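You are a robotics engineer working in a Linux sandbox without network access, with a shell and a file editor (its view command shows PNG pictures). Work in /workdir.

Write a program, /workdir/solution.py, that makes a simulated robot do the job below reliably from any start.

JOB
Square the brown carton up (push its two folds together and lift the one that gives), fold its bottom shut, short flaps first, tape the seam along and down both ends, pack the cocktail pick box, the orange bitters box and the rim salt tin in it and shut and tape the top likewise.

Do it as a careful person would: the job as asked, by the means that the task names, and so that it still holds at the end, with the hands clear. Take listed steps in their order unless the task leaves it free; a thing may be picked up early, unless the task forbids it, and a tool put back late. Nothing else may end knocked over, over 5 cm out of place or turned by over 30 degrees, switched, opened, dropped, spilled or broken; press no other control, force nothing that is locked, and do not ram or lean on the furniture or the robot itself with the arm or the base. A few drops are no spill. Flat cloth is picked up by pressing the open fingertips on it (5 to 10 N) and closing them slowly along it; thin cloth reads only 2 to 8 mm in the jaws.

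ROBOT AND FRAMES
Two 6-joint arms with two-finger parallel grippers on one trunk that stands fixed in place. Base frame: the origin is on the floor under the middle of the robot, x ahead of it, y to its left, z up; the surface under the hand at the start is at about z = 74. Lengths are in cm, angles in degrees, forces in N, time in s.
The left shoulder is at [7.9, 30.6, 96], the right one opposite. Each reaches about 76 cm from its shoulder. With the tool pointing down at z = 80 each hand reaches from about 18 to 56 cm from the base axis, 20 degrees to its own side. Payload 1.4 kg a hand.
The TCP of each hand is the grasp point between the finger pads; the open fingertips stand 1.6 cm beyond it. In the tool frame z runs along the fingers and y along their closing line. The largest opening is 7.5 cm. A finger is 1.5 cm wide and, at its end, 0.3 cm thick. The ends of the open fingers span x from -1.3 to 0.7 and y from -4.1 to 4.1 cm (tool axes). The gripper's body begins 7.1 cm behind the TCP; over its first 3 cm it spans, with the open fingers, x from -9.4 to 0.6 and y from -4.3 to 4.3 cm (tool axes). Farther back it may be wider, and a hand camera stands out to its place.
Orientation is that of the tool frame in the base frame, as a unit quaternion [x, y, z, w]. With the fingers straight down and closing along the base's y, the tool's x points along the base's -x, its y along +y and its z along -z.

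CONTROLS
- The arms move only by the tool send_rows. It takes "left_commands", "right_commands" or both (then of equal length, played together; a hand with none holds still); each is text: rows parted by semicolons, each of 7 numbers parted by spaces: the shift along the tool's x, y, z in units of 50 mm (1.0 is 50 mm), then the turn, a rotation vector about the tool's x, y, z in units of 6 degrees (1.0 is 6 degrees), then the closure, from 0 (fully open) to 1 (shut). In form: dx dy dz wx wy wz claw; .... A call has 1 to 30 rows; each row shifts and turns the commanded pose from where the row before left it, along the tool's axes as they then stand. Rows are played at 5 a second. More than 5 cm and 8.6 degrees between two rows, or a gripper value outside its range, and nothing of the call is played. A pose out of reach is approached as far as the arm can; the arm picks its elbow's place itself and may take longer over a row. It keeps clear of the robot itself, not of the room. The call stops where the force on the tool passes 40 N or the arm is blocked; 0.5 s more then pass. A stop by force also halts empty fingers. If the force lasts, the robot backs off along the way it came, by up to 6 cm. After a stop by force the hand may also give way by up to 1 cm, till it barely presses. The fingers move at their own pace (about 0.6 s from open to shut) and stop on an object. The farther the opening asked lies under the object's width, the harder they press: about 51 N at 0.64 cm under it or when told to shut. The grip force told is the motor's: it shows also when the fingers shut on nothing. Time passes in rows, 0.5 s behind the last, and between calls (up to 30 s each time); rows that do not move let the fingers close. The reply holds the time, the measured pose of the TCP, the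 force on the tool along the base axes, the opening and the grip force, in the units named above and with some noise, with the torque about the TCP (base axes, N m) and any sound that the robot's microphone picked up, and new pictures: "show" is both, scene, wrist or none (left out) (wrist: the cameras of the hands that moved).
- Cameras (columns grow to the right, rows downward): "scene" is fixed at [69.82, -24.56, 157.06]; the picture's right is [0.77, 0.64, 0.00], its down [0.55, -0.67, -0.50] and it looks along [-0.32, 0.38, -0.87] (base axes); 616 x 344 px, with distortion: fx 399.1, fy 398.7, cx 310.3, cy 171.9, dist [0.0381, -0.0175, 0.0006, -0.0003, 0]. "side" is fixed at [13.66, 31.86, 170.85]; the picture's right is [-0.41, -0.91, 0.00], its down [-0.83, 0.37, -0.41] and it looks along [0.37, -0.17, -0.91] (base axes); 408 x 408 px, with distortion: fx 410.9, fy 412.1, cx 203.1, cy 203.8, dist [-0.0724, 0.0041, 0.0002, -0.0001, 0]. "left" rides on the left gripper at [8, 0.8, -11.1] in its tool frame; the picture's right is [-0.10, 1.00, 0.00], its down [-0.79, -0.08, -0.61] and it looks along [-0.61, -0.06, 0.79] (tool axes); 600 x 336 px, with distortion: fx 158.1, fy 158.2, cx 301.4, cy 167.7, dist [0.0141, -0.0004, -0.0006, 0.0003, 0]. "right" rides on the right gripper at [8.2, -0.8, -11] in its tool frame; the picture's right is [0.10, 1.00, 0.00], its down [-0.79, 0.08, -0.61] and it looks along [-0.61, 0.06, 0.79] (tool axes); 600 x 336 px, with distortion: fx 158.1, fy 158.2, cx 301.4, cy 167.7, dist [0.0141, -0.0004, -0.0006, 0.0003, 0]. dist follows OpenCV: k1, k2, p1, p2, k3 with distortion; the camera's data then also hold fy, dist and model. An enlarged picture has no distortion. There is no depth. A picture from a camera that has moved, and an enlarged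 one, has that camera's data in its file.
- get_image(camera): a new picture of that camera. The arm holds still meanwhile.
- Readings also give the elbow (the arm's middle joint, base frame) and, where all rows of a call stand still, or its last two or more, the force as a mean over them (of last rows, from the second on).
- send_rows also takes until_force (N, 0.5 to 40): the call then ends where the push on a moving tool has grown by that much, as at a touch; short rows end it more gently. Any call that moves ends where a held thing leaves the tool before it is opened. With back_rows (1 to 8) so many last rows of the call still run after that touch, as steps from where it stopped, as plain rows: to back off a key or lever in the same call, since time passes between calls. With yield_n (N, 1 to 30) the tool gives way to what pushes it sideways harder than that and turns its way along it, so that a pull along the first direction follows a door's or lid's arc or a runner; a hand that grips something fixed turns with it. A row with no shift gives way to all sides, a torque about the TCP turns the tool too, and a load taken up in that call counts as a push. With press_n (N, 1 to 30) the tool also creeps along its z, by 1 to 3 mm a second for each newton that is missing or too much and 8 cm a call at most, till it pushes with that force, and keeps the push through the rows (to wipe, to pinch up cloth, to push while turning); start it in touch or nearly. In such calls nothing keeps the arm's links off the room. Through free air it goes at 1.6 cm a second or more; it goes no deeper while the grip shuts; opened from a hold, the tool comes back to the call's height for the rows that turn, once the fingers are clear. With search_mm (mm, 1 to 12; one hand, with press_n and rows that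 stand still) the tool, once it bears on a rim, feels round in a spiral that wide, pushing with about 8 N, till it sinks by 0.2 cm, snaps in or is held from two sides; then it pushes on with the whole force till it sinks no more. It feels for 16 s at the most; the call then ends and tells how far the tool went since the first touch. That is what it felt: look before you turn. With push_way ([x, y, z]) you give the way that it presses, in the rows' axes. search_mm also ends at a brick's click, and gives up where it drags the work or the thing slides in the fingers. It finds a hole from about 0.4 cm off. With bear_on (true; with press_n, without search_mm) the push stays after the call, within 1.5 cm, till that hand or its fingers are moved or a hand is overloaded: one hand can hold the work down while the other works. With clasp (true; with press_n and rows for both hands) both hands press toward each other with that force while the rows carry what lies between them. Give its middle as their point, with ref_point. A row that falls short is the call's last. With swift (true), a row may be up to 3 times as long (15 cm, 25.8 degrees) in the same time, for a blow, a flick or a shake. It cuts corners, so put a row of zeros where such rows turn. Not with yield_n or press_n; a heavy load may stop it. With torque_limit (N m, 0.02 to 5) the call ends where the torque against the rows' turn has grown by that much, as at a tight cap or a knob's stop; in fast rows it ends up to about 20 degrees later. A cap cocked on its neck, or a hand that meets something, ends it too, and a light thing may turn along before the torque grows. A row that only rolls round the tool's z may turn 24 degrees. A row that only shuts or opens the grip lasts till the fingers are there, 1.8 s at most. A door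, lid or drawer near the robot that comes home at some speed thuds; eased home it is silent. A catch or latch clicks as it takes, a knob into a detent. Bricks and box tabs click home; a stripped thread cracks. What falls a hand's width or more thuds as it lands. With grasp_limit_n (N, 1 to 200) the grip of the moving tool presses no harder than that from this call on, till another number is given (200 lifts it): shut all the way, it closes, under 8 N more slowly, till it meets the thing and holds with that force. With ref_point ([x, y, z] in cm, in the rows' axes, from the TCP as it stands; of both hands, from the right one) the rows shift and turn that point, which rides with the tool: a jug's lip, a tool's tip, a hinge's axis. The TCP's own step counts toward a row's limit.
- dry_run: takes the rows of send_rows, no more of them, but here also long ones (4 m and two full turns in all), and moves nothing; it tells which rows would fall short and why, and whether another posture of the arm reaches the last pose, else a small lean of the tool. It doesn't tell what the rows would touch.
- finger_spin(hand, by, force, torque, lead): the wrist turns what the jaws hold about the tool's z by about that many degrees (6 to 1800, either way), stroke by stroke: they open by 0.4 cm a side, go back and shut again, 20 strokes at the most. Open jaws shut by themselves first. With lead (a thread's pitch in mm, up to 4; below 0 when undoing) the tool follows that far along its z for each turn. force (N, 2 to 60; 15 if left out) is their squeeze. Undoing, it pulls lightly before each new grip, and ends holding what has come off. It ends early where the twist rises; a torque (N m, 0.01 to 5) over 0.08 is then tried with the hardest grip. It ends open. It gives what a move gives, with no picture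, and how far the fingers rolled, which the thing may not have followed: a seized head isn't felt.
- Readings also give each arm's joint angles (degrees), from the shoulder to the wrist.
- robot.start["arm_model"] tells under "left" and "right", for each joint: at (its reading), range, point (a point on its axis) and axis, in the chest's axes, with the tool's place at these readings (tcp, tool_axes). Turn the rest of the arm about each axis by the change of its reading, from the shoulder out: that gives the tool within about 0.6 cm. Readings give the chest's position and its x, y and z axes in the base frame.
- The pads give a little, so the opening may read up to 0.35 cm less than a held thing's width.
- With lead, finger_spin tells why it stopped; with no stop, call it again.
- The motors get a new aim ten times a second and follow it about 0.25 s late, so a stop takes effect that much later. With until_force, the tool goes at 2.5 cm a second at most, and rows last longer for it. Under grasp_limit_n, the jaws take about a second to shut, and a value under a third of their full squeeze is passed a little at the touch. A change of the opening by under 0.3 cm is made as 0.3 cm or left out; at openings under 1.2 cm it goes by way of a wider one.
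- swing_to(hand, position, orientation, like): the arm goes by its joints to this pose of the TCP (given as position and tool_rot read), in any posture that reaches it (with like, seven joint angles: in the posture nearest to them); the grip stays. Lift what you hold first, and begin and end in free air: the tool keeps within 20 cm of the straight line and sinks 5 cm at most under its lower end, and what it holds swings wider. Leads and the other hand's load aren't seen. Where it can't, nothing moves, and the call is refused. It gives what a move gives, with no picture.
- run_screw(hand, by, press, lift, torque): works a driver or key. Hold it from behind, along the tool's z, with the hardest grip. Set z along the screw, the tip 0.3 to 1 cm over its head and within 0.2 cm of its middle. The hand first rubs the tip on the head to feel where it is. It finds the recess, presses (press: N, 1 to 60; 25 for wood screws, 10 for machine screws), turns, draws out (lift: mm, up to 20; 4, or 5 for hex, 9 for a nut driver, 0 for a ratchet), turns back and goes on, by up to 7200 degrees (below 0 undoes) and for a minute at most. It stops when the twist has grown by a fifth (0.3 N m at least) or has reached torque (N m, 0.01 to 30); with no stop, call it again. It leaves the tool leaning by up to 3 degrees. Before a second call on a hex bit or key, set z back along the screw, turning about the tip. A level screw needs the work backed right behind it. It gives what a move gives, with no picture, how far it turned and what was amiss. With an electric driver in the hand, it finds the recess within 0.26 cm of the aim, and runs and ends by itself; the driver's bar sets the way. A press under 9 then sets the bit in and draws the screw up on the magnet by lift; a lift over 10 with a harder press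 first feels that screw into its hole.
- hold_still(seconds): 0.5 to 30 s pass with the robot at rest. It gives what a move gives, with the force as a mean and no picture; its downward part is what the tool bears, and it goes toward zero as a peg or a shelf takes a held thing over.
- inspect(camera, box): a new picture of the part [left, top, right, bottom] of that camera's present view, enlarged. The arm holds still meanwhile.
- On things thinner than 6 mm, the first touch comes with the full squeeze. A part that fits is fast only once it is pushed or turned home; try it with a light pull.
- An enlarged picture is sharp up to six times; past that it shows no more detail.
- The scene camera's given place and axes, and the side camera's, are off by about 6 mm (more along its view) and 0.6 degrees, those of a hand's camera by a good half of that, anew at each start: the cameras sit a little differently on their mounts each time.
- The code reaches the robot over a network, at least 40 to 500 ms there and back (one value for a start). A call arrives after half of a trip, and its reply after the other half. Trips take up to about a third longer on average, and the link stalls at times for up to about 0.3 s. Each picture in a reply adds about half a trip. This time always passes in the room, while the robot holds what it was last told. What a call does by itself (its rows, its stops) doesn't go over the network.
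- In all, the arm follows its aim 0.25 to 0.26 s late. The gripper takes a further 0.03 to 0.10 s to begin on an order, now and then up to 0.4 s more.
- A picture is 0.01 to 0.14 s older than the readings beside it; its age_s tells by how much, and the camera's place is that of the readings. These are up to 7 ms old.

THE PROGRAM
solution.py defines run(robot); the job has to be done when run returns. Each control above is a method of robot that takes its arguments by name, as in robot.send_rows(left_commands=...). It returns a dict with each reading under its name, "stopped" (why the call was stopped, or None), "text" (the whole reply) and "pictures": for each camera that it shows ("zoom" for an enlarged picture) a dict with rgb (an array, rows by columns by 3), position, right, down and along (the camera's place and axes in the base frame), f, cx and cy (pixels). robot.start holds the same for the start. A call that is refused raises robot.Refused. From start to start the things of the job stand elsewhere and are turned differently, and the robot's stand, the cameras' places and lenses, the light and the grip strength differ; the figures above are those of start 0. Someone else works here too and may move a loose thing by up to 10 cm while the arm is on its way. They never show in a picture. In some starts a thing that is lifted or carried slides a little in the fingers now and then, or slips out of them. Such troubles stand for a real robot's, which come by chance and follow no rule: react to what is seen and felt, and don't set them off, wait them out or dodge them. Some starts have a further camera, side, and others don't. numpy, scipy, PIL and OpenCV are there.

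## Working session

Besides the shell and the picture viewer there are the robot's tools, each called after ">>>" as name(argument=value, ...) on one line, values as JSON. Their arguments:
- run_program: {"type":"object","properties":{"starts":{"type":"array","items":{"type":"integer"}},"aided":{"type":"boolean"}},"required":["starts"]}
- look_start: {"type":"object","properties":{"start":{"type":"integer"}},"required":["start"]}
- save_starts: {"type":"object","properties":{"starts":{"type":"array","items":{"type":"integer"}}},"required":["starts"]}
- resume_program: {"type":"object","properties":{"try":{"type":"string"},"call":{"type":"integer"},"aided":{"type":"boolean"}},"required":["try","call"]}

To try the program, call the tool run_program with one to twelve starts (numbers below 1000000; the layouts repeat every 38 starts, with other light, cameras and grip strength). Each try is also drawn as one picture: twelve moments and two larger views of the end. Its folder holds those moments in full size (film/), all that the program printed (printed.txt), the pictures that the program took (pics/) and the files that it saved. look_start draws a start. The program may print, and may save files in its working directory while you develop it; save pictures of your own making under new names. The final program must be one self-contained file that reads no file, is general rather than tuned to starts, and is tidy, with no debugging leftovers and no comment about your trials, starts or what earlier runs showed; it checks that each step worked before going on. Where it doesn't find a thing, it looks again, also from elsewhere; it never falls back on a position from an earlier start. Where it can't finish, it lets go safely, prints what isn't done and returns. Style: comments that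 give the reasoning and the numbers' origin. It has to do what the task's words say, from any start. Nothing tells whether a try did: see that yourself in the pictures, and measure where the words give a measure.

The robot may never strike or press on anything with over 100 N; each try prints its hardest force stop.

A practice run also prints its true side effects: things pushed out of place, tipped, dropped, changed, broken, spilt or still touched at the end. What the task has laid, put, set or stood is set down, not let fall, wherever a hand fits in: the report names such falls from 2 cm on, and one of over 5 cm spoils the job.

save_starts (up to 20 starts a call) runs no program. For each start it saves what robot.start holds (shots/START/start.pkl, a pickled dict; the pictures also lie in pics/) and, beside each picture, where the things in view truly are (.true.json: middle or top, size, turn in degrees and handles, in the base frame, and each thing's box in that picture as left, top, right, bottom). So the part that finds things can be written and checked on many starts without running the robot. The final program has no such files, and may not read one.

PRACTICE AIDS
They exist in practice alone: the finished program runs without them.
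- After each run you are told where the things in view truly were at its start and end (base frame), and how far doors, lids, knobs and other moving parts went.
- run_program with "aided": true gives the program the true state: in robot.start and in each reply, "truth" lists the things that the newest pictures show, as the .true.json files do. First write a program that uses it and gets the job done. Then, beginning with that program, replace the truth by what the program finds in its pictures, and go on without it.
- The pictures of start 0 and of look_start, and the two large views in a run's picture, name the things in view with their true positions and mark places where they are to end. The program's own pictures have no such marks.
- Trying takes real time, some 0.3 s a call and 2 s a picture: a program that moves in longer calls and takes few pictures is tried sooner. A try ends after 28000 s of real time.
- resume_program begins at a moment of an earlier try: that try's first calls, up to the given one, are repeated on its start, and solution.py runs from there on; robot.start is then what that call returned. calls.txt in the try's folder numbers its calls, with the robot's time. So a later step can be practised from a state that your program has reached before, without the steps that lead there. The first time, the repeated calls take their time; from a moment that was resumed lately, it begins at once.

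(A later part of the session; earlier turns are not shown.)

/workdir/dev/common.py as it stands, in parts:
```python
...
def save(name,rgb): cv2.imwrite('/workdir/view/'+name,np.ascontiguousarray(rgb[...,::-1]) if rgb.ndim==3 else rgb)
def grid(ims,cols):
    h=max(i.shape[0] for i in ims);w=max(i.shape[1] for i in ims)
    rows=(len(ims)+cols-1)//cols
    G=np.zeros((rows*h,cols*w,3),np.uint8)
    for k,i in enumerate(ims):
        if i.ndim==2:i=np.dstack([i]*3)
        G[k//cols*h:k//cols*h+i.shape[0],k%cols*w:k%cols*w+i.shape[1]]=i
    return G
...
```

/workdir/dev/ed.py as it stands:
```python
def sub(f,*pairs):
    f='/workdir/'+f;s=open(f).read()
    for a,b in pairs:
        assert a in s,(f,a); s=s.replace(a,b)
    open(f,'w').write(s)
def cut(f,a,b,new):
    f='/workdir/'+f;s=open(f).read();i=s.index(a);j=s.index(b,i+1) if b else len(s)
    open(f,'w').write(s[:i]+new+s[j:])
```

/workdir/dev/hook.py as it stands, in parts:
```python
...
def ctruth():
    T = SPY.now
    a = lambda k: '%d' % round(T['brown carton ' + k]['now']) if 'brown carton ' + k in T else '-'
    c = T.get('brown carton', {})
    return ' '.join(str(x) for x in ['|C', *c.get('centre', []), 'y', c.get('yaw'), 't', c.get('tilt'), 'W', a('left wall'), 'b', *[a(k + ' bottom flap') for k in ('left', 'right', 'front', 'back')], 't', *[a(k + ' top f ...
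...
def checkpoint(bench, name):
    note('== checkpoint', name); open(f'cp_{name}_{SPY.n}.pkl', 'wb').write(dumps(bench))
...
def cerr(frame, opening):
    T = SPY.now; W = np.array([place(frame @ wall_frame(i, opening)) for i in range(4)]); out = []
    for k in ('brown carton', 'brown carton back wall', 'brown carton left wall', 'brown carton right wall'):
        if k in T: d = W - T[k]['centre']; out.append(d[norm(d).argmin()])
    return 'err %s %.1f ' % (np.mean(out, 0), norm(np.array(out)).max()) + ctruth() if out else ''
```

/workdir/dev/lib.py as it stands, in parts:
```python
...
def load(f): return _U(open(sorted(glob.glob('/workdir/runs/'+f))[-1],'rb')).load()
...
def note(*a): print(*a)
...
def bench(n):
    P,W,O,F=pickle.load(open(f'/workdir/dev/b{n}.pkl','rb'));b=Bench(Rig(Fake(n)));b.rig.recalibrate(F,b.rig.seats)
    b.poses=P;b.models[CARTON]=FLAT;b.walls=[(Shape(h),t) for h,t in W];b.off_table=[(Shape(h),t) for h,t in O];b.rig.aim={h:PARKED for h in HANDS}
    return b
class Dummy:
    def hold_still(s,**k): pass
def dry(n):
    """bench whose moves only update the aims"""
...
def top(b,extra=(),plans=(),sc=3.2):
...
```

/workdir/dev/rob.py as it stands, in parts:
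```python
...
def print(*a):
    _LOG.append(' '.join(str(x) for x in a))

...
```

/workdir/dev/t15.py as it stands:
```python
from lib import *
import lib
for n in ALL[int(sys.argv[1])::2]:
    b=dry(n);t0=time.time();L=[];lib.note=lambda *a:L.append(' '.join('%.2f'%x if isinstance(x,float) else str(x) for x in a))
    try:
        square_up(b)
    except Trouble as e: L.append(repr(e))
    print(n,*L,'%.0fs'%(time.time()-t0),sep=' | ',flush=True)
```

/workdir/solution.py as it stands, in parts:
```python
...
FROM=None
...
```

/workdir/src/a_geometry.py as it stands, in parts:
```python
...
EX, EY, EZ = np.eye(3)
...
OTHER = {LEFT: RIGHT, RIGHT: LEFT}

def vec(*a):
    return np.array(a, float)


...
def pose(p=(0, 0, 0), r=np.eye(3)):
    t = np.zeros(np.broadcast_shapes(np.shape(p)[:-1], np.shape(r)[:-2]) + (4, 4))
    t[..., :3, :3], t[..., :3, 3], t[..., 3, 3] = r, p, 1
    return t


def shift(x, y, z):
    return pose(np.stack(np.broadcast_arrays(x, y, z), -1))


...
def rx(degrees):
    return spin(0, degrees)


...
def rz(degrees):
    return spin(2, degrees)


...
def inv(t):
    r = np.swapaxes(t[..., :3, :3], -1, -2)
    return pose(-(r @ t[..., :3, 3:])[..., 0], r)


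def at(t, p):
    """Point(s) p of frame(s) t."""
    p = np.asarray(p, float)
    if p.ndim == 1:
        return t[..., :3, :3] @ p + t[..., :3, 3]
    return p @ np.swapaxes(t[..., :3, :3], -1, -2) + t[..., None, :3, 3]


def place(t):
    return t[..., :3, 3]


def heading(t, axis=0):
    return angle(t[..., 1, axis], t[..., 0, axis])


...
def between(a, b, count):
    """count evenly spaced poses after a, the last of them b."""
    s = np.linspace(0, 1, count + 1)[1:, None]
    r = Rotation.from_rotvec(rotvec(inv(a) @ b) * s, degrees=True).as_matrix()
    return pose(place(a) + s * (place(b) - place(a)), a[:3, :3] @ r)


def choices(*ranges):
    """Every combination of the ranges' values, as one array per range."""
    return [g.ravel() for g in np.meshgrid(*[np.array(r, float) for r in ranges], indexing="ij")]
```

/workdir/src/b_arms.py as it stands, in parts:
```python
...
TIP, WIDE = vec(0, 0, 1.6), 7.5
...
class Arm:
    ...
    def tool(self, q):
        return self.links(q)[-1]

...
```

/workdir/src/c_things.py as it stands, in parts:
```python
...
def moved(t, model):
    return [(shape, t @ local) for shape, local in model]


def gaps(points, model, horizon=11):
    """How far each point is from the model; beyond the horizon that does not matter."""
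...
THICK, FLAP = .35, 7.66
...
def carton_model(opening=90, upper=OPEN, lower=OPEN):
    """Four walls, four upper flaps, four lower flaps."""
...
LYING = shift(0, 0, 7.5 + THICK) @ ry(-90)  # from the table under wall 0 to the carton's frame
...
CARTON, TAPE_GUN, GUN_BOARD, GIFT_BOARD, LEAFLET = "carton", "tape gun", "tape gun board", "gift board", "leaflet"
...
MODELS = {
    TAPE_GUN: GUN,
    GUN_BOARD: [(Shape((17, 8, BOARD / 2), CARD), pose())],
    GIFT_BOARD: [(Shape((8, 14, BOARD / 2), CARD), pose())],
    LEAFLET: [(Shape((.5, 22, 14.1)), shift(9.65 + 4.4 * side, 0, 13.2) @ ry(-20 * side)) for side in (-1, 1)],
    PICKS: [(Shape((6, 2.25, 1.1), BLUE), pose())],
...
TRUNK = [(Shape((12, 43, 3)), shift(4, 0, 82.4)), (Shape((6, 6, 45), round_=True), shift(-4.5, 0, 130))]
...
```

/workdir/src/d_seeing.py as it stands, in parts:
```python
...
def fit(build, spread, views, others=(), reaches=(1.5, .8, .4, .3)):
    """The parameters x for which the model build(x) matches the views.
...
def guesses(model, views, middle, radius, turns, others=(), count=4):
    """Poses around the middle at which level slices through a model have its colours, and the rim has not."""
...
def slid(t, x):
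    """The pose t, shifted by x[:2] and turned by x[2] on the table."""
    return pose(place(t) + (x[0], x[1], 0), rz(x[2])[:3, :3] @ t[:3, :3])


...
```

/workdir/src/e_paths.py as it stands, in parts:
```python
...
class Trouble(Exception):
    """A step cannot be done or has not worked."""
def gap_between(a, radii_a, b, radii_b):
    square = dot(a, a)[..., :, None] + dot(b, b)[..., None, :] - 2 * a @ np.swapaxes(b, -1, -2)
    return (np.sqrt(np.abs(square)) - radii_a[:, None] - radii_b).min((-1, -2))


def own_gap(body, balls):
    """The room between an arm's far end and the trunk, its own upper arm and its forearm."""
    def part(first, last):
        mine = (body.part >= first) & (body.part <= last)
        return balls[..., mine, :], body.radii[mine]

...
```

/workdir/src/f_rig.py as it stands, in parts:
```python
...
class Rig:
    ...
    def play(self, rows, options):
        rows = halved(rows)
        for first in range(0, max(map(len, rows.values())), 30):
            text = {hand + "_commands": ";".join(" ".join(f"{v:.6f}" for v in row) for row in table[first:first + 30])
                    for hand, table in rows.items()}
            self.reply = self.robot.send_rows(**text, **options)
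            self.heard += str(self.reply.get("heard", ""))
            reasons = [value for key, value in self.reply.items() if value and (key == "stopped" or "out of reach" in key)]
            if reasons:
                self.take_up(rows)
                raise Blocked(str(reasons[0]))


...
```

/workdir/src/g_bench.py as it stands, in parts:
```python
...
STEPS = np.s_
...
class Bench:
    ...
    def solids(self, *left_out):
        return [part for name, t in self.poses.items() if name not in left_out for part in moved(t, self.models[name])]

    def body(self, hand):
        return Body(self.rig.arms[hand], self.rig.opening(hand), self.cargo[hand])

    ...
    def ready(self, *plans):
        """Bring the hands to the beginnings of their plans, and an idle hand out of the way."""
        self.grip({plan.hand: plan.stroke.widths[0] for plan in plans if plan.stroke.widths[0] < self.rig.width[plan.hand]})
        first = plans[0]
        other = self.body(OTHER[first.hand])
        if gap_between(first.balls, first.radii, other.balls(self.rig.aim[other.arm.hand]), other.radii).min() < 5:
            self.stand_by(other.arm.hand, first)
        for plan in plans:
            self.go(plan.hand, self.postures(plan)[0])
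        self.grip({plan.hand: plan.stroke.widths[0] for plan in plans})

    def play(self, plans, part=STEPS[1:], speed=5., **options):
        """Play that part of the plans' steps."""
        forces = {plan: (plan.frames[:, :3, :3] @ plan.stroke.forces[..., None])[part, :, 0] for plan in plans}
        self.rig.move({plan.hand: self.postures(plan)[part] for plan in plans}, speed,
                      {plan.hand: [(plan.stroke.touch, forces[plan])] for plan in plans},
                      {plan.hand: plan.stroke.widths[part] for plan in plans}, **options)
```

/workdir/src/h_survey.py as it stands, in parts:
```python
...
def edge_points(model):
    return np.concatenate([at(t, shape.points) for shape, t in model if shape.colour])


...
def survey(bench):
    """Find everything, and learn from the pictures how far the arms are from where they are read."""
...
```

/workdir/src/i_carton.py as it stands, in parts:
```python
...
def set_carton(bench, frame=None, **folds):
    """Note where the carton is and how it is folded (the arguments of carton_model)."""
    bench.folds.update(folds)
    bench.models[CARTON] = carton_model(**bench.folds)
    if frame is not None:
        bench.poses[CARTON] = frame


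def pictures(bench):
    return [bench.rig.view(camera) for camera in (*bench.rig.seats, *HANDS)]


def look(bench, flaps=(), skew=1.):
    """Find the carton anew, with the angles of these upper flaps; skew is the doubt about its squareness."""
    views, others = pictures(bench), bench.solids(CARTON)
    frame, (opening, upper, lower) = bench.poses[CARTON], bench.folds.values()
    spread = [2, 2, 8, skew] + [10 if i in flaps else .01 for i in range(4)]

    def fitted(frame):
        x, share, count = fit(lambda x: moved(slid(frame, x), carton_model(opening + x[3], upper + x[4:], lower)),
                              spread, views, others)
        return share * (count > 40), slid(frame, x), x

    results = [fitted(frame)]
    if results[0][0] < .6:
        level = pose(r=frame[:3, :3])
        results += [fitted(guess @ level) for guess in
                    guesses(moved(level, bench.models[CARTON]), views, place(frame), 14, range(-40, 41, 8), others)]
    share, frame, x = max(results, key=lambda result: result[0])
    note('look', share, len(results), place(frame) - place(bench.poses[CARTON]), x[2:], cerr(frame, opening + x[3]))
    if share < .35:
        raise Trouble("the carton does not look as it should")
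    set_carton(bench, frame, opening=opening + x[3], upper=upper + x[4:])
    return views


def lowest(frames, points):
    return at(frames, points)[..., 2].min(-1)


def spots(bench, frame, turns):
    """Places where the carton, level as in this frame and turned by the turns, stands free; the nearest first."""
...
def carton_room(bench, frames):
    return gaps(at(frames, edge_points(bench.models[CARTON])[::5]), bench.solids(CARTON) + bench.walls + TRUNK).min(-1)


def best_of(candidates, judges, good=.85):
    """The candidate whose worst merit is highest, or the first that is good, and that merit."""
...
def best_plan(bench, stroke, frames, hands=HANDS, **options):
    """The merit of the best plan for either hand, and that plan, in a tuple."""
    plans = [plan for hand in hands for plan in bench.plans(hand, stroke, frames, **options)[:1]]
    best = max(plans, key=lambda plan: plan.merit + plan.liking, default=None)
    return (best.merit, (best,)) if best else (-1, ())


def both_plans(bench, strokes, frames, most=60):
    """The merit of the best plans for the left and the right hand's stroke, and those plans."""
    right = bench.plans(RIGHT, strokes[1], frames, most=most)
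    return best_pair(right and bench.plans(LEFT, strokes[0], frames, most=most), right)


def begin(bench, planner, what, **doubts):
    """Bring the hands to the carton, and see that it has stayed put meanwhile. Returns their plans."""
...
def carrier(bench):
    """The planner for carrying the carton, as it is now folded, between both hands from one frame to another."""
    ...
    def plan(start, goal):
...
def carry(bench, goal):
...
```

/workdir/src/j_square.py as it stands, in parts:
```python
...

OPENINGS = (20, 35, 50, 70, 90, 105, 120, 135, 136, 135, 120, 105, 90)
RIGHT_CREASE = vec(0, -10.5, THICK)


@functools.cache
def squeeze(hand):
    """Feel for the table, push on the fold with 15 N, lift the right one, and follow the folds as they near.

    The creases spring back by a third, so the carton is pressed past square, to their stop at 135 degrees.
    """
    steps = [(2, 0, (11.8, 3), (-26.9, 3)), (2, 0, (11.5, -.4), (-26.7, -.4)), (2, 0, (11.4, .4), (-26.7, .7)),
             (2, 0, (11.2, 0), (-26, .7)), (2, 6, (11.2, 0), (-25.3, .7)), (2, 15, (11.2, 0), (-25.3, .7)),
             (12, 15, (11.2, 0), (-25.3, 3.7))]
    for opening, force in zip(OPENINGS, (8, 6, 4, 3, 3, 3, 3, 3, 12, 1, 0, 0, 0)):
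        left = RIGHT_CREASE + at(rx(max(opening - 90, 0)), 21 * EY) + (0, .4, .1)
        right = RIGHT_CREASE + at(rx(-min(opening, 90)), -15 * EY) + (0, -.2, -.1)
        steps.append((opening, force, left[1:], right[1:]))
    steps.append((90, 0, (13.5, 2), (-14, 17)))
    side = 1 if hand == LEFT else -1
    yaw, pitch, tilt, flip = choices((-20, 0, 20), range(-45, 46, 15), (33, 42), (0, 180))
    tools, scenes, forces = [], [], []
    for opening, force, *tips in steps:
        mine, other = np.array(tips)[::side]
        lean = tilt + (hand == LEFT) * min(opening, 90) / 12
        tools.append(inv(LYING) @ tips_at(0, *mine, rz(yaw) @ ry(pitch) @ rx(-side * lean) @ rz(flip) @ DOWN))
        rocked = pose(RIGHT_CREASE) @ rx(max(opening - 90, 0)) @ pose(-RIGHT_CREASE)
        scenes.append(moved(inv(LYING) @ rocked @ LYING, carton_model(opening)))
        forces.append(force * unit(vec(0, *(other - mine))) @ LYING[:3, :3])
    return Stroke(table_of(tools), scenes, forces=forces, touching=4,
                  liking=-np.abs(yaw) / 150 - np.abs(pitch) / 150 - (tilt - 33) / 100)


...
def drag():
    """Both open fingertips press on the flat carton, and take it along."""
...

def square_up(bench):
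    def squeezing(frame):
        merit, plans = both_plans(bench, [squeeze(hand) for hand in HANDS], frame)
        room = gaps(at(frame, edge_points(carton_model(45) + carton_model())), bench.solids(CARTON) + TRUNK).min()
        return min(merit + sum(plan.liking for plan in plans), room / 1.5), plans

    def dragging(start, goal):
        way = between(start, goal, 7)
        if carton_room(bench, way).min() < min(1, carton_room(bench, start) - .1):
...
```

View /workdir/view/p.png

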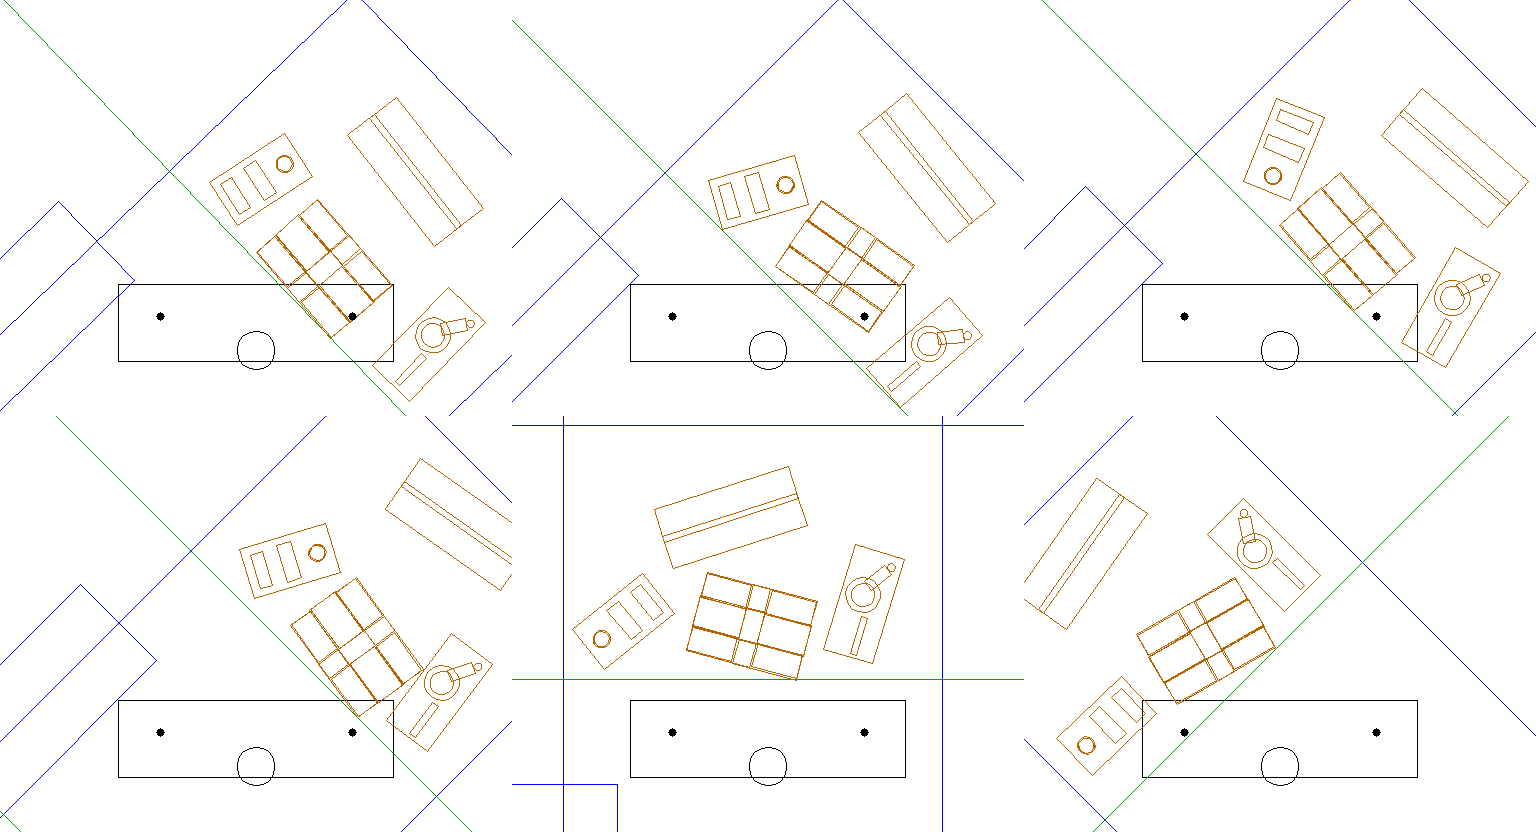

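```bash
cd /workdir/dev && cat > t16.py <<'E'
from lib import *
I=[]
for n in (9,35):
    b=dry(n);K=b.poses[CARTON]
    x,y,t=choices(np.arange(18,56,1.5),np.arange(-45,15,1.5),range(0,360,6))
    F=shift(x,y,74)@rz(t)@LYING
    F=F[gaps(at(F,edge_points(b.models[CARTON][:4])[::4]),b.off_table).min(1)>-2]
    r=carton_room(b,F);F,r=F[r>.5],r[r>.5]
    r2=gaps(at(F,edge_points(carton_model(20)+carton_model(45)+carton_model())[::4]),b.solids(CARTON)+TRUNK).min(1)
    r=np.minimum(r,r2);F,r=F[r>.5],r[r>.5];print(len(F));R=[]
    for g,k in zip(F,r):
        m,p=both_plans(b,[squeeze(h) for h in HANDS],g)
        if m>0:R.append((min(m,k/2),m,k,g,p))
    R.sort(key=lambda a:-a[0]);print(len(R))
    for a in R[:8]: print('%.2f %.2f %.2f'%a[:3],place(a[3]),heading(a[3]@inv(LYING)))
    if R: I.append(top(b,moved(R[0][3],b.models[CARTON]),R[0][4]))
save('p.png',grid(I,3))
E
time python3 t16.py
```

```text
5
1
0.43 0.44 0.86 [ 30.   -18.    81.85] 0.0
0
0
real	0m51.155s
user	0m37.147s
sys	0m13.981s
```

View /workdir/view/p.png

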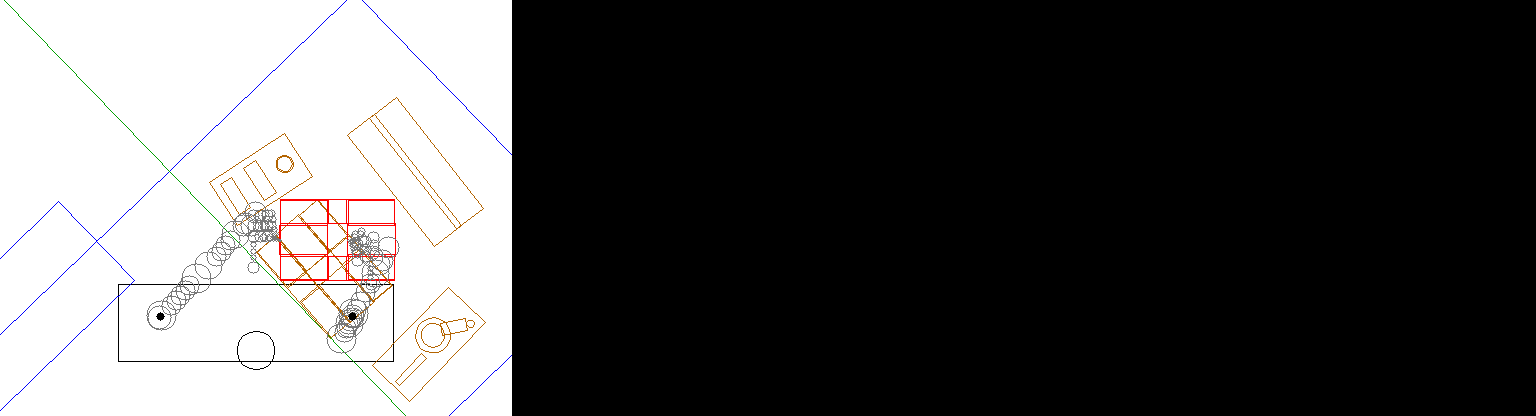

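```bash
cd /workdir/dev
cat > y2.py <<'E'
def main(bench):
    if not FROM:
        survey(bench); checkpoint(bench,'survey')
        T=dict(SPY.truth);T['tape gun']=T['red tape gun']
        note(*[(place(bench.poses[k])-T[k]['centre'])[:2] for k in MODELS if k in T],cerr(bench.poses[CARTON],2))
    if FROM in (None,'survey'):
        square_up(bench); checkpoint(bench,'square')
    K=bench.poses[CARTON];plan=carrier(bench)
    up=shift(*place(K)[:2],86.71)@rz(heading(K,1)-90)
    goal,m=best_of(spots(bench,shift(40,0,86.71)@rz(0),[0]),[lambda g:plan(K,g)[0]],.6);note(m,place(goal))
    carry(bench,goal);checkpoint(bench,'stand')
E
./B y2.py
```

```text
(no output)
```

>>> run_program(starts=[0], aided=true)

```text
start 0: the program ran to its end; ended at 290 s after 152 calls; force stops 0; side effects: none; picture: runs/042_start0/film.png
truly, at the start (base frame, cm): brown carton middle [41.3, 12.3, 74.2], turned -105.0 degrees; cocktail pick box middle [41.1, 44.8, 76.0], turned -141.0 degrees; brown carton inside top [37.0, 13.5, 81.8], turned -105.0 degrees; orange bitters box middle [46.7, 37.8, 76.9], turned -141.0 degrees; rim salt tin middle [35.3, 52.0, 76.8], turned -141.0 degrees; brown carton back bottom flap middle [28.8, 0.1, 75.1], turned to 0.0 degrees (shut 90.0, open 0.0); brown carton back wall middle [37.4, -2.2, 75.1], turned to 178.0 degrees (shut 90.0, open 0.0); gift board middle [40.8, 45.2, 74.4], turned -141.0 degrees; brown carton front bottom flap middle [32.7, 14.6, 74.2], turned to 0.0 degrees (shut 90.0, open 0.0); brown carton back top flap middle [46.0, -4.5, 75.1], turned to 0.0 degrees (shut 90.0, open 0.0); brown carton left bottom flap middle [33.9, 17.4, 74.8], turned to 0.0 degrees (shut 90.0, open 0.0); brown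 carton left wall middle [42.1, 15.2, 74.8], turned to 2.0 degrees (shut 90.0, open 0.0); brown carton front top flap middle [49.9, 10.0, 74.2], turned to 0.0 degrees (shut 90.0, open 0.0); brown carton left top flap middle [50.3, 13.0, 74.8], turned to 0.0 degrees (shut 90.0, open 0.0); red tape gun middle [45.7, -29.5, 77.8], turned -17.0 degrees; tape gun board middle [46.1, -29.9, 74.4], turned -107.0 degrees
truly, at the end (base frame, cm): brown carton middle [41.1, 12.6, 74.2], turned -103.0 degrees; cocktail pick box middle [41.1, 44.8, 76.0], turned -141.0 degrees; brown carton inside top [36.7, 13.6, 81.8], turned -103.0 degrees; orange bitters box middle [46.7, 37.8, 76.9], turned -141.0 degrees; rim salt tin middle [35.3, 52.0, 76.8], turned -141.0 degrees; brown carton left wall middle [41.7, 15.5, 74.8], turned to 2.0 degrees (shut 90.0, open 0.0); brown carton right wall middle [37.0, -5.0, 74.4], turned to 2.0 degrees (shut 90.0, open 0.0); brown carton left top flap middle [50.0, 13.6, 74.8], turned to 0.0 degrees (shut 90.0, open 0.0); brown carton left bottom flap middle [33.5, 17.4, 74.8], turned to 0.0 degrees (shut 90.0, open 0.0); brown carton back wall middle [37.7, -2.0, 75.1], turned to 178.0 degrees (shut 90.0, open 0.0); brown carton right bottom flap middle [28.7, -3.0, 74.4], turned to -0.0 degrees (shut 90.0, open 0.0); brown carton front top flap middle [49.7, 10.6, 74.2], turned to 0.0 degrees (shut 90.0, open 0.0); brown carton front bottom flap middle [32.4, 14.6, 74.2], turned to 0.0 degrees (shut 90.0, open 0.0); brown carton back bottom flap middle [29.0, 0.0, 75.1], turned to 0.0 degrees (shut 90.0, open 0.0); brown carton back top flap middle [46.4, -4.0, 75.1], turned to 0.0 degrees (shut 90.0, open 0.0); tape gun board middle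 [46.1, -29.9, 74.4], turned -107.0 degrees
truly, parts that move: brown carton back bottom flap turns from 90 (shut) to 0 (open) degrees: 0 at the start, 0 to 0 on the way, 0 at the end; brown carton back wall turns from 90 (shut) to 0 (open) degrees: 178 at the start, 166.6 to 178 on the way, 178 at the end; brown carton front bottom flap turns from 90 (shut) to 0 (open) degrees: 0 at the start, 0 to 0 on the way, 0 at the end; brown carton back top flap turns from 90 (shut) to 0 (open) degrees: 0 at the start, 0 to 0 on the way, 0 at the end; brown carton left bottom flap turns from 90 (shut) to 0 (open) degrees: 0 at the start, 0 to 0 on the way, 0 at the end; brown carton left wall turns from 90 (shut) to 0 (open) degrees: 2 at the start, 2 to 13.4 on the way, 2 at the end; brown carton front top flap turns from 90 (shut) to 0 (open) degrees: 0 at the start, 0 to 0 on the way, 0 at the end; brown carton left top flap turns from 90 (shut) to 0 (open) degrees: 0 at the start, 0 to 0 on the way, 0 at the end
```

```bash
cd /workdir/dev && ./L
```

```text
/workdir/runs/042_start0
61 cocktail pick box 0.72
61 rim salt tin 0.60
61 orange bitters box 0.67
61 tape gun 0.65
61 == checkpoint survey
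61 [-0.2 -0.5] [-0.8 -0.6] [-0.8  0. ] [-0.7 -0.1] [-0.7 -0.1] [-0.8  0.1] err [-0.8 -0.3 -0. ] 0.9 |C y None t None W 2 b 0 0 0 0 t 0 0 0 -
61 square it up 0.87 ['left', 'right']
68 look 0.82 1 [-0.1  0.   0. ] [ 0.1 -0.4 -0.  -0.  -0.  -0. ] err [-0.8 -0.3 -0.1] 0.9 |C 41.3 12.3 74.2 y -105.0 t 0 W 2 b 0 0 0 0 t 0 - 0 0
69 table [0.2 0. ]
71 gave 35.39 35.28 |C 41.3 12.6 74.2 y -104.0 t 0 W 13 b 0 0 0 0 t 0 - 0 0
77 look 0.85 1 [0.1 0.4 0. ] [ 0.1  0.3 -0.  -0.  -0.   0. ] err [-0.8 -0.3 -0. ] 0.9 |C 41.4 12.7 74.2 y -105.0 t 0 W 2 b 0 0 0 0 t 0 - 0 0
77 square it up 0.93 ['left', 'right']
83 look 0.85 1 [-0.  0.  0.] [ 0.1 -0.2 -0.  -0.  -0.   0. ] err [-0.9 -0.3 -0.1] 1.0 |C 41.4 12.7 74.2 y -105.0 t 0 W 2 b 0 0 0 0 t 0 - 0 0
84 table [0.2 0. ]
86 gave 35.43 35.29 |C 41.5 13.0 74.2 y -104.0 t 0 W 13 b 0 0 0 0 t 0 - 0 0
92 look 0.83 1 [0.2 0.3 0. ] [ 0.2  0.2 -0.  -0.  -0.   0. ] err [-0.8 -0.3 -0. ] 0.9 |C 41.5 13.0 74.2 y -105.0 t 0 W 2 b 0 0 0 0 t 0 - 0 0
92 square it up 0.96 ['left', 'right']
98 look 0.85 1 [-0.1  0.   0. ] [ 0.1 -0.3 -0.  -0.  -0.  -0. ] err [-0.9 -0.3 -0.1] 0.9 |C 41.5 13.0 74.2 y -105.0 t 0 W 2 b 0 0 0 0 t 0 - 0 0
99 table [0.2 0.1]
101 gave 35.39 35.32 |C 41.5 13.4 74.2 y -103.0 t 0 W 12 b 0 0 0 0 t 0 - 0 0
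107 look 0.81 1 [0.2 0.3 0. ] [ 0.   0.2 -0.  -0.  -0.   0. ] err [-0.8 -0.3 -0. ] 0.9 |C 41.6 13.3 74.2 y -105.0 t 0 W 2 b 0 0 0 0 t 0 - 0 0
107 square it up 0.96 ['left', 'right']
113 look 0.86 1 [-0.1  0.   0. ] [ 0.1 -0.3 -0.   0.  -0.   0. ] err [-0.9 -0.3 -0.1] 1.0 |C 41.6 13.3 74.2 y -105.0 t 0 W 2 b 0 0 0 0 t 0 - 0 0
114 table [0.2 0. ]
116 gave 35.41 35.34 |C 41.6 13.8 74.2 y -104.0 t 0 W 13 b 0 0 0 0 t 0 - 0 0
122 look 0.85 1 [-0.   0.4  0. ] [ 0.1  0.2 -0.  -0.  -0.   0. ] err [-0.8 -0.3 -0. ] 0.9 |C 41.5 13.8 74.2 y -104.0 t 0 W 2 b 0 0 0 0 t 0 - 0 0
122 square it up 0.81 ['left', 'right']
128 look 0.86 1 [-0.  0.  0.] [ 0.1 -0.1 -0.  -0.  -0.  -0. ] err [-0.8 -0.3 -0.1] 0.9 |C 41.5 13.8 74.2 y -104.0 t 0 W 2 b 0 0 0 0 t 0 - 0 0
129 table [0.2 0. ]
131 gave 27.98 27.99 |C 41.0 12.3 74.2 y -103.0 t 0 W 2 b 0 0 0 0 t 0 - 0 0
137 look 0.83 1 [-0.5 -1.6  0. ] [ 0.8  0.2 -0.  -0.  -0.  -0. ] err [-0.8 -0.3 -0. ] 0.9 |C 41.0 12.2 74.2 y -103.0 t 0 W 2 b 0 0 0 0 t 0 - 0 0
137 square it up 0.96 ['left', 'right']
143 look 0.75 1 [-0.  -0.1  0. ] [ 0.1 -0.2 -0.  -0.  -0.  -0. ] err [-0.8 -0.3 -0.1] 0.9 |C 41.0 12.2 74.2 y -103.0 t 0 W 2 b 0 0 0 0 t 0 - 0 0
144 table [0.2 0.1]
146 gave 35.45 35.26 |C 41.1 12.5 74.2 y -102.0 t 0 W 13 b 0 0 0 0 t 0 - 0 0
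152 look 0.83 1 [0.1 0.4 0. ] [ 0.4  0.2 -0.  -0.  -0.   0. ] err [-0.8 -0.3 -0. ] 0.9 |C 41.1 12.6 74.2 y -103.0 t 0 W 2 b 0 0 0 0 t 0 - 0 0
152 FAIL square_up:1398 < main:1502 Trouble('neither fold of the carton gives')
```

```bash
cd /workdir/dev && python3 - <<'E'
from ed import *
cut('src/i_carton.py','def look(','def lowest','''def look(bench, flaps=(), skew=1., alternatives=()):
    """Find the carton anew, with the angles of these upper flaps; skew is the doubt about its squareness.

    The alternatives are other ways in which it may be folded.
    """
    views, others = pictures(bench), bench.solids(CARTON)
    spread = [2, 2, 8, skew] + [10 if i in flaps else .01 for i in range(4)]

    def fitted(frame, opening, upper, lower):
        x, share, count = fit(lambda x: moved(slid(frame, x), carton_model(opening + x[3], upper + x[4:], lower)),
                              spread, views, others)
        return share * (count > 40), slid(frame, x), dict(opening=opening + x[3], upper=upper + x[4:], lower=lower)

    frame = bench.poses[CARTON]
    results = [fitted(frame, **{**bench.folds, **change}) for change in ({}, *alternatives)]
    share, _, folds = max(results, key=first)
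    if share < .6:
        level = pose(r=frame[:3, :3])
        results += [fitted(guess @ level, **bench.folds) for guess in
                    guesses(moved(level, bench.models[CARTON]), views, place(frame), 14, range(-40, 41, 8), others)]
    share, frame, folds = max(results, key=first)
    note('look', share, len(results), (place(frame) - place(bench.poses[CARTON]))[:2], folds['opening'], folds['upper'][list(flaps)], cerr(frame, folds['opening']))
    if share < .35:
        raise Trouble("the carton does not look as it should")
    set_carton(bench, frame, **folds)
    return views


''')
sub('src/i_carton.py',("    share, _, folds = max(results, key=first)\n    if share < .6:","    if max(map(first, results)) < .6:"),("key=lambda result: result[0]","key=first"))
sub('src/d_seeing.py',("key=lambda result: result[0]","key=first"))
sub('src/a_geometry.py',("def vec(",'def first(items):\n    return items[0]\n\n\ndef vec('))
sub('src/e_paths.py',("def part(first, last):\n        mine = (body.part >= first) & (body.part <= last)","def part(inner, outer):\n        mine = (body.part >= inner) & (body.part <= outer)"))
sub('src/f_rig.py',("for first in range","for done in range"),("table[first:first + 30]","table[done:done + 30]"))
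sub('src/g_bench.py',("        first = plans[0]\n        other = self.body(OTHER[first.hand])\n        if gap_between(first.balls, first.radii,","        other = self.body(OTHER[plans[0].hand])\n        if gap_between(plans[0].balls, plans[0].radii,"),("other.arm.hand, first)","other.arm.hand, plans[0])"))
cut('src/j_square.py','OPENINGS =','    side = 1 if','''RIGHT_CREASE = vec(0, -10.5, THICK)
RELEASE = 5  # the number of steps in which a squeeze lets go


def in_the_folds(opening, clear=0):
    """Where the tips sit, as (y, z). Past square, the carton rocks up on its right crease."""
    left = RIGHT_CREASE + at(rx(max(opening - 90, 0)), 21 * EY) + (0, .4 + clear, .1 + clear)
    right = RIGHT_CREASE + at(rx(-min(opening, 90)), -15 * EY) + (0, -.2 - clear, -.1 + clear / 2)
    return left[1:], right[1:]


@functools.cache
def squeeze(hand, start):
    """Push on the folds with 15 N, lift the right one, and follow the folds as they near each other.

    The creases spring back by a third, so the carton is pressed past square, to their stop at 135 degrees.
    """
    if start < 8:
        steps = [(2, 0, (11.8, 3), (-26.9, 3)), (2, 0, (11.4, .4), (-26.7, .7)), (2, 0, (11.2, 0), (-26, .7)),
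                 (2, 6, (11.2, 0), (-25.3, .7)), (2, 15, (11.2, 0), (-25.3, .7)), (12, 15, (11.2, 0), (-25.3, 3.7))]
    else:
        steps = [(start, 0, *in_the_folds(start, 2.5)), (start, 0, *in_the_folds(start))]
    steps += [(opening, max(3, 10 - opening / 9), *in_the_folds(opening))
              for opening in (20, 35, 50, 70, 90, 105, 120, 135) if opening > start]
    steps += [(135, 12, *in_the_folds(135))] + [(opening, 0, *in_the_folds(opening)) for opening in (135, 120, 105, 90)]
    steps.append((90, 0, *in_the_folds(85, 3)))
''')
cut('src/j_square.py','def square_up',None,'''def squeezing(bench, frame):
    merit, plans = both_plans(bench, [squeeze(hand, round(bench.folds["opening"])) for hand in HANDS], frame)
    room = gaps(at(frame, edge_points(carton_model(45) + carton_model())), bench.solids(CARTON) + TRUNK).min()
    return min(merit + sum(plan.liking for plan in plans), room / 1.5), plans


def dragging(bench, start, goal):
    way = between(start, goal, 7)
    if carton_room(bench, way).min() < min(1, carton_room(bench, start) - .1):
        return -1, ()
    return best_plan(bench, drag(), np.concatenate([[start, start], way, [goal]]), most=40)


def slide_clear(bench):
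    """Slide the flat carton to where both hands can get at its folds, if they cannot here."""
    for _ in range(3):
        frame = bench.poses[CARTON]
        merit = squeezing(bench, frame)[0]
        if merit > .5:
            return
        goal, better = best_of(spots(bench, frame, range(-60, 61, 10)),
                               [lambda goal: squeezing(bench, goal)[0], lambda goal: dragging(bench, frame, goal)[0]])
        note('slide', merit, better, place(frame), goal is not None and place(goal))
        if goal is None or better < merit + .15:
            return
        plans = begin(bench, lambda start: dragging(bench, start, goal), "slide it")
        bench.play(plans, STEPS[:2], speed=4)
        bench.play(plans, STEPS[2:])
        set_carton(bench, plans[0].frames[-1])
        look(bench)


def square_up(bench):
    seconds = 2
    for height in (0, .3, -.2, .1, .2, -.1, 0, 0):  # the right fold is only 0.7 cm thick, and may be missed
        if bench.folds["opening"] < 8:
            slide_clear(bench)
        plans = begin(bench, lambda frame: squeezing(bench, frame), "square it up")
        plans[1].frames = shift(0, 0, height) @ plans[1].frames
        bench.play(plans, STEPS[:-RELEASE], speed=4.5)
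        bench.rig.robot.hold_still(seconds=seconds)  # the creases set with time
        note(ctruth())
        bench.play(plans, STEPS[-RELEASE:], speed=7)
        set_carton(bench, opening=85)
        look(bench, skew=10, alternatives=[dict(opening=opening) for opening in (2, 20, 40, 55, 70, 100)])
        if bench.folds["opening"] > 88:
            return
        seconds = min(seconds + 90 - bench.folds["opening"], 30) if bench.folds["opening"] > 70 else seconds
    if bench.folds["opening"] < 80:
        raise Trouble("the carton does not stay square")
''')
E
python3 t15.py 0 | head -2; ./B y2.py 042 survey
```

```text
/workdir/runs/042_start0/cp_survey_61.pklTraceback (most recent call last):
  File "/workdir/dev/t15.py", line 6, in <module>
    square_up(b)
    ~~~~~~~~~^^^
  File "/workdir/src/j_square.py", line 98, in square_up
    note(ctruth())
         ^^^^^^
NameError: name 'ctruth' is not defined. Did you mean: 'truth'?
```

>>> resume_program(try="042_start0", call=61, aided=true)

```text
start 0: the program ran to its end; ended at 224 s after 31 calls; force stops 0; side effects: none; picture: runs/043_start0/film.png
truly, at the start (base frame, cm): brown carton middle [41.3, 12.3, 74.2], turned -105.0 degrees; cocktail pick box middle [41.1, 44.8, 76.0], turned -141.0 degrees; brown carton inside top [37.0, 13.5, 81.8], turned -105.0 degrees; orange bitters box middle [46.7, 37.8, 76.9], turned -141.0 degrees; rim salt tin middle [35.3, 52.0, 76.8], turned -141.0 degrees; brown carton back bottom flap middle [28.8, 0.1, 75.1], turned to 0.0 degrees (shut 90.0, open 0.0); brown carton back wall middle [37.4, -2.2, 75.1], turned to 178.0 degrees (shut 90.0, open 0.0); gift board middle [40.8, 45.2, 74.4], turned -141.0 degrees; brown carton front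 bottom flap middle [32.7, 14.6, 74.2], turned to 0.0 degrees (shut 90.0, open 0.0); brown carton back top flap middle [46.0, -4.5, 75.1], turned to 0.0 degrees (shut 90.0, open 0.0); brown carton left bottom flap middle [33.9, 17.4, 74.8], turned to 0.0 degrees (shut 90.0, open 0.0); brown carton left wall middle [42.1, 15.2, 74.8], turned to 2.0 degrees (shut 90.0, open 0.0); brown carton front top flap middle [49.9, 10.0, 74.2], turned to 0.0 degrees (shut 90.0, open 0.0); brown carton left top flap middle [50.3, 13.0, 74.8], turned to 0.0 degrees (shut 90.0, open 0.0); red tape gun middle [45.7, -29.5, 77.8], turned -17.0 degrees; tape gun board middle [46.1, -29.9, 74.4], turned -107.0 degrees
truly, at the end (base frame, cm): brown carton middle [28.8, 1.9, 86.6], turned -105.0 degrees; cocktail pick box middle [41.1, 44.8, 76.0], turned -141.0 degrees; brown carton inside top [36.2, 0.0, 91.1], turned -105.0 degrees; orange bitters box middle [46.7, 37.8, 76.9], turned -141.0 degrees; rim salt tin middle [35.3, 52.0, 76.8], turned -141.0 degrees; brown carton left wall middle [39.1, 11.1, 86.6], turned to 95.9 degrees (shut 90.0, open 0.0); brown carton right wall middle [33.8, -9.6, 86.6], turned to 95.9 degrees (shut 90.0, open 0.0); brown carton left bottom flap middle [39.1, 11.1, 95.1], turned to 0.0 degrees (shut 90.0, open 0.0); brown carton left top flap middle [39.1, 11.1, 78.2], turned to 0.0 degrees (shut 90.0, open 0.0); brown carton right bottom flap middle [33.7, -9.6, 95.1], turned to -0.0 degrees (shut 90.0, open 0.0); brown carton right top flap middle [33.7, -9.6, 78.2], turned to -0.0 degrees (shut 90.0, open 0.0); brown carton back wall middle [44.0, -0.4, 86.6], turned to 84.1 degrees (shut 90.0, open 0.0); brown carton back bottom flap middle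 [44.0, -0.4, 95.5], turned to 0.0 degrees (shut 90.0, open 0.0); brown carton back top flap middle [44.0, -0.4, 77.8], turned to -0.0 degrees (shut 90.0, open 0.0); brown carton front bottom flap middle [28.8, 1.9, 95.5], turned to 0.0 degrees (shut 90.0, open 0.0); brown carton front top flap middle [28.8, 1.9, 77.8], turned to 0.0 degrees (shut 90.0, open 0.0)
truly, parts that move: brown carton back bottom flap turns from 90 (shut) to 0 (open) degrees: 0 at the start, 0 to 0 on the way, 0 at the end; brown carton back wall turns from 90 (shut) to 0 (open) degrees: 178 at the start, 45 to 178 on the way, 84.1 at the end; brown carton front bottom flap turns from 90 (shut) to 0 (open) degrees: 0 at the start, 0 to 0 on the way, 0 at the end; brown carton back top flap turns from 90 (shut) to 0 (open) degrees: 0 at the start, 0 to 0 on the way, -0 at the end; brown carton left bottom flap turns from 90 (shut) to 0 (open) degrees: 0 at the start, 0 to 0 on the way, 0 at the end; brown carton left wall turns from 90 (shut) to 0 (open) degrees: 2 at the start, 2 to 135 on the way, 95.9 at the end; brown carton front top flap turns from 90 (shut) to 0 (open) degrees: 0 at the start, 0 to 0 on the way, 0 at the end; brown carton left top flap turns from 90 (shut) to 0 (open) degrees: 0 at the start, 0 to 0 on the way, 0 at the end
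```

```bash
cd /workdir/dev && ./L
```

```text
/workdir/runs/043_start0
61 square it up 0.86 ['left', 'right']
68 look 0.83 1 [-0.1  0. ] 1.64 [] err [-0.8 -0.3 -0.1] 0.9 |C 41.3 12.3 74.2 y -105.0 t 0 W 2 b 0 0 0 0 t 0 - 0 0
72 |C 40.8 9.8 81.6 y -105.0 t 45 W 135 b 0 0 0 0 t 0 - 0 0
77 look 0.85 7 [0.3 0.2] 90.05 [] err [-0.8 -0.3 -0. ] 0.9 |C 41.5 12.5 74.2 y -105.0 t 0 W 89 b 0 0 0 0 t 0 0 0 0
77 == checkpoint square
77 0.91 [38.   0.  86.7]
77 carry it 0.91 ['left', 'right']
83 look 0.77 1 [-0.  0.] 90.13 [] err [-0.8 -0.2 -0. ] 0.9 |C 41.5 12.5 74.2 y -105.0 t 0 W 89 b 0 0 0 0 t 0 0 0 0
92 look 0.76 1 [-2.4 -0.3] 96.22 [] err [-0.8 -0.3  0.1] 0.9 |C 28.8 1.9 86.6 y -105.0 t 90 W 96 b 0 0 0 0 t 0 0 0 0
92 == checkpoint stand
```

```bash
cd /workdir/dev && cat > C <<'E'
#!/usr/bin/env python3
"""C run from to: hands' tips and carton truth per call"""
import sys;sys.path.insert(0,'/workdir/dev')
from lib import *
calls,_=pickle.load(open(sorted(glob.glob('/workdir/runs/'+sys.argv[1]+'*/calls.pkl'))[-1],'rb'));b=load(sys.argv[1]+'*/end.pkl')
np.set_printoptions(precision=1)
for n,k,r in calls:
    if 'left_position' not in r or not int(sys.argv[2])<=n<=int(sys.argv[3]): continue
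    b.rig.reply=r;T={t['name']:t for t in r.get('truth',[])};c=T.get('brown carton',{})
    a = lambda k: '%d' % round(T['brown carton ' + k]['now']) if 'brown carton ' + k in T else '-'
    print(n,*[x for h in HANDS for x in (at(b.rig.tool(h),TIP),r[h+'_width'],np.int32(r[h+'_ft_force']))],'C',*c.get('centre',[]),c.get('yaw'),c.get('tilt'),a('left wall'),*[a(k+e+' flap') for e in(' bottom',' top') for k in ('left', 'right', 'front', 'back')],r.get('stopped') or '')
E
chmod +x C; ./C 043 84 92; cat F; ls ../runs/043_start0/film
```

```text
84 [43.5 22.8 81.9] 0.0 [0 8 0] [37.8  2.1 82.9] 0.0 [-3 -9  2] C 42.0 12.4 74.2 -106.0 0 92 0 0 0 0 0 0 0 0 
85 [40.9 17.  90.4] 0.0 [-2  6 -1] [37.7 -4.3 91.3] 0.0 [-3 -8 -1] C 35.2 7.0 84.4 -101.0 42 95 0 0 0 0 0 0 0 0 
86 [38.2 10.8 88.7] 0.0 [0 4 0] [ 37.8 -10.7  89. ] 0.0 [-3 -3  0] C 30.4 0.3 87.1 -98.0 86 100 0 0 0 0 0 0 0 0 
87 [38.2 10.3 87.1] 0.0 [0 2 0] [ 37.9 -10.5  87.2] 0.0 [ 0 -2  0] C 28.7 0.2 86.6 -108.0 90 108 0 0 0 0 0 0 0 0 
88 [37.9 13.2 86.5] 0.0 [2 0 0] [ 37.9 -13.   86.7] 0.0 [0 0 0] C 28.8 1.9 86.6 -105.0 90 96 0 0 0 0 0 0 0 0 
#!/bin/bash
# log + pictures of the last run
cd /workdir/dev; ./L; if [ -z "$1" ]; then python3 -c "
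import cv2,os
d='/workdir/runs/'+sorted(os.listdir('/workdir/runs'))[-1]
cv2.imwrite('/workdir/view/p.png',cv2.imread(d+'/film.png')[:600])"; else python3 pics.py last "$@"; fi
00_0s.png
01_22s.png
02_34s.png
03_61s.png
04_75s.png
05_110s.png
06_124s.png
07_147s.png
08_161s.png
09_189s.png
10_202s.png
11_224s.png
```

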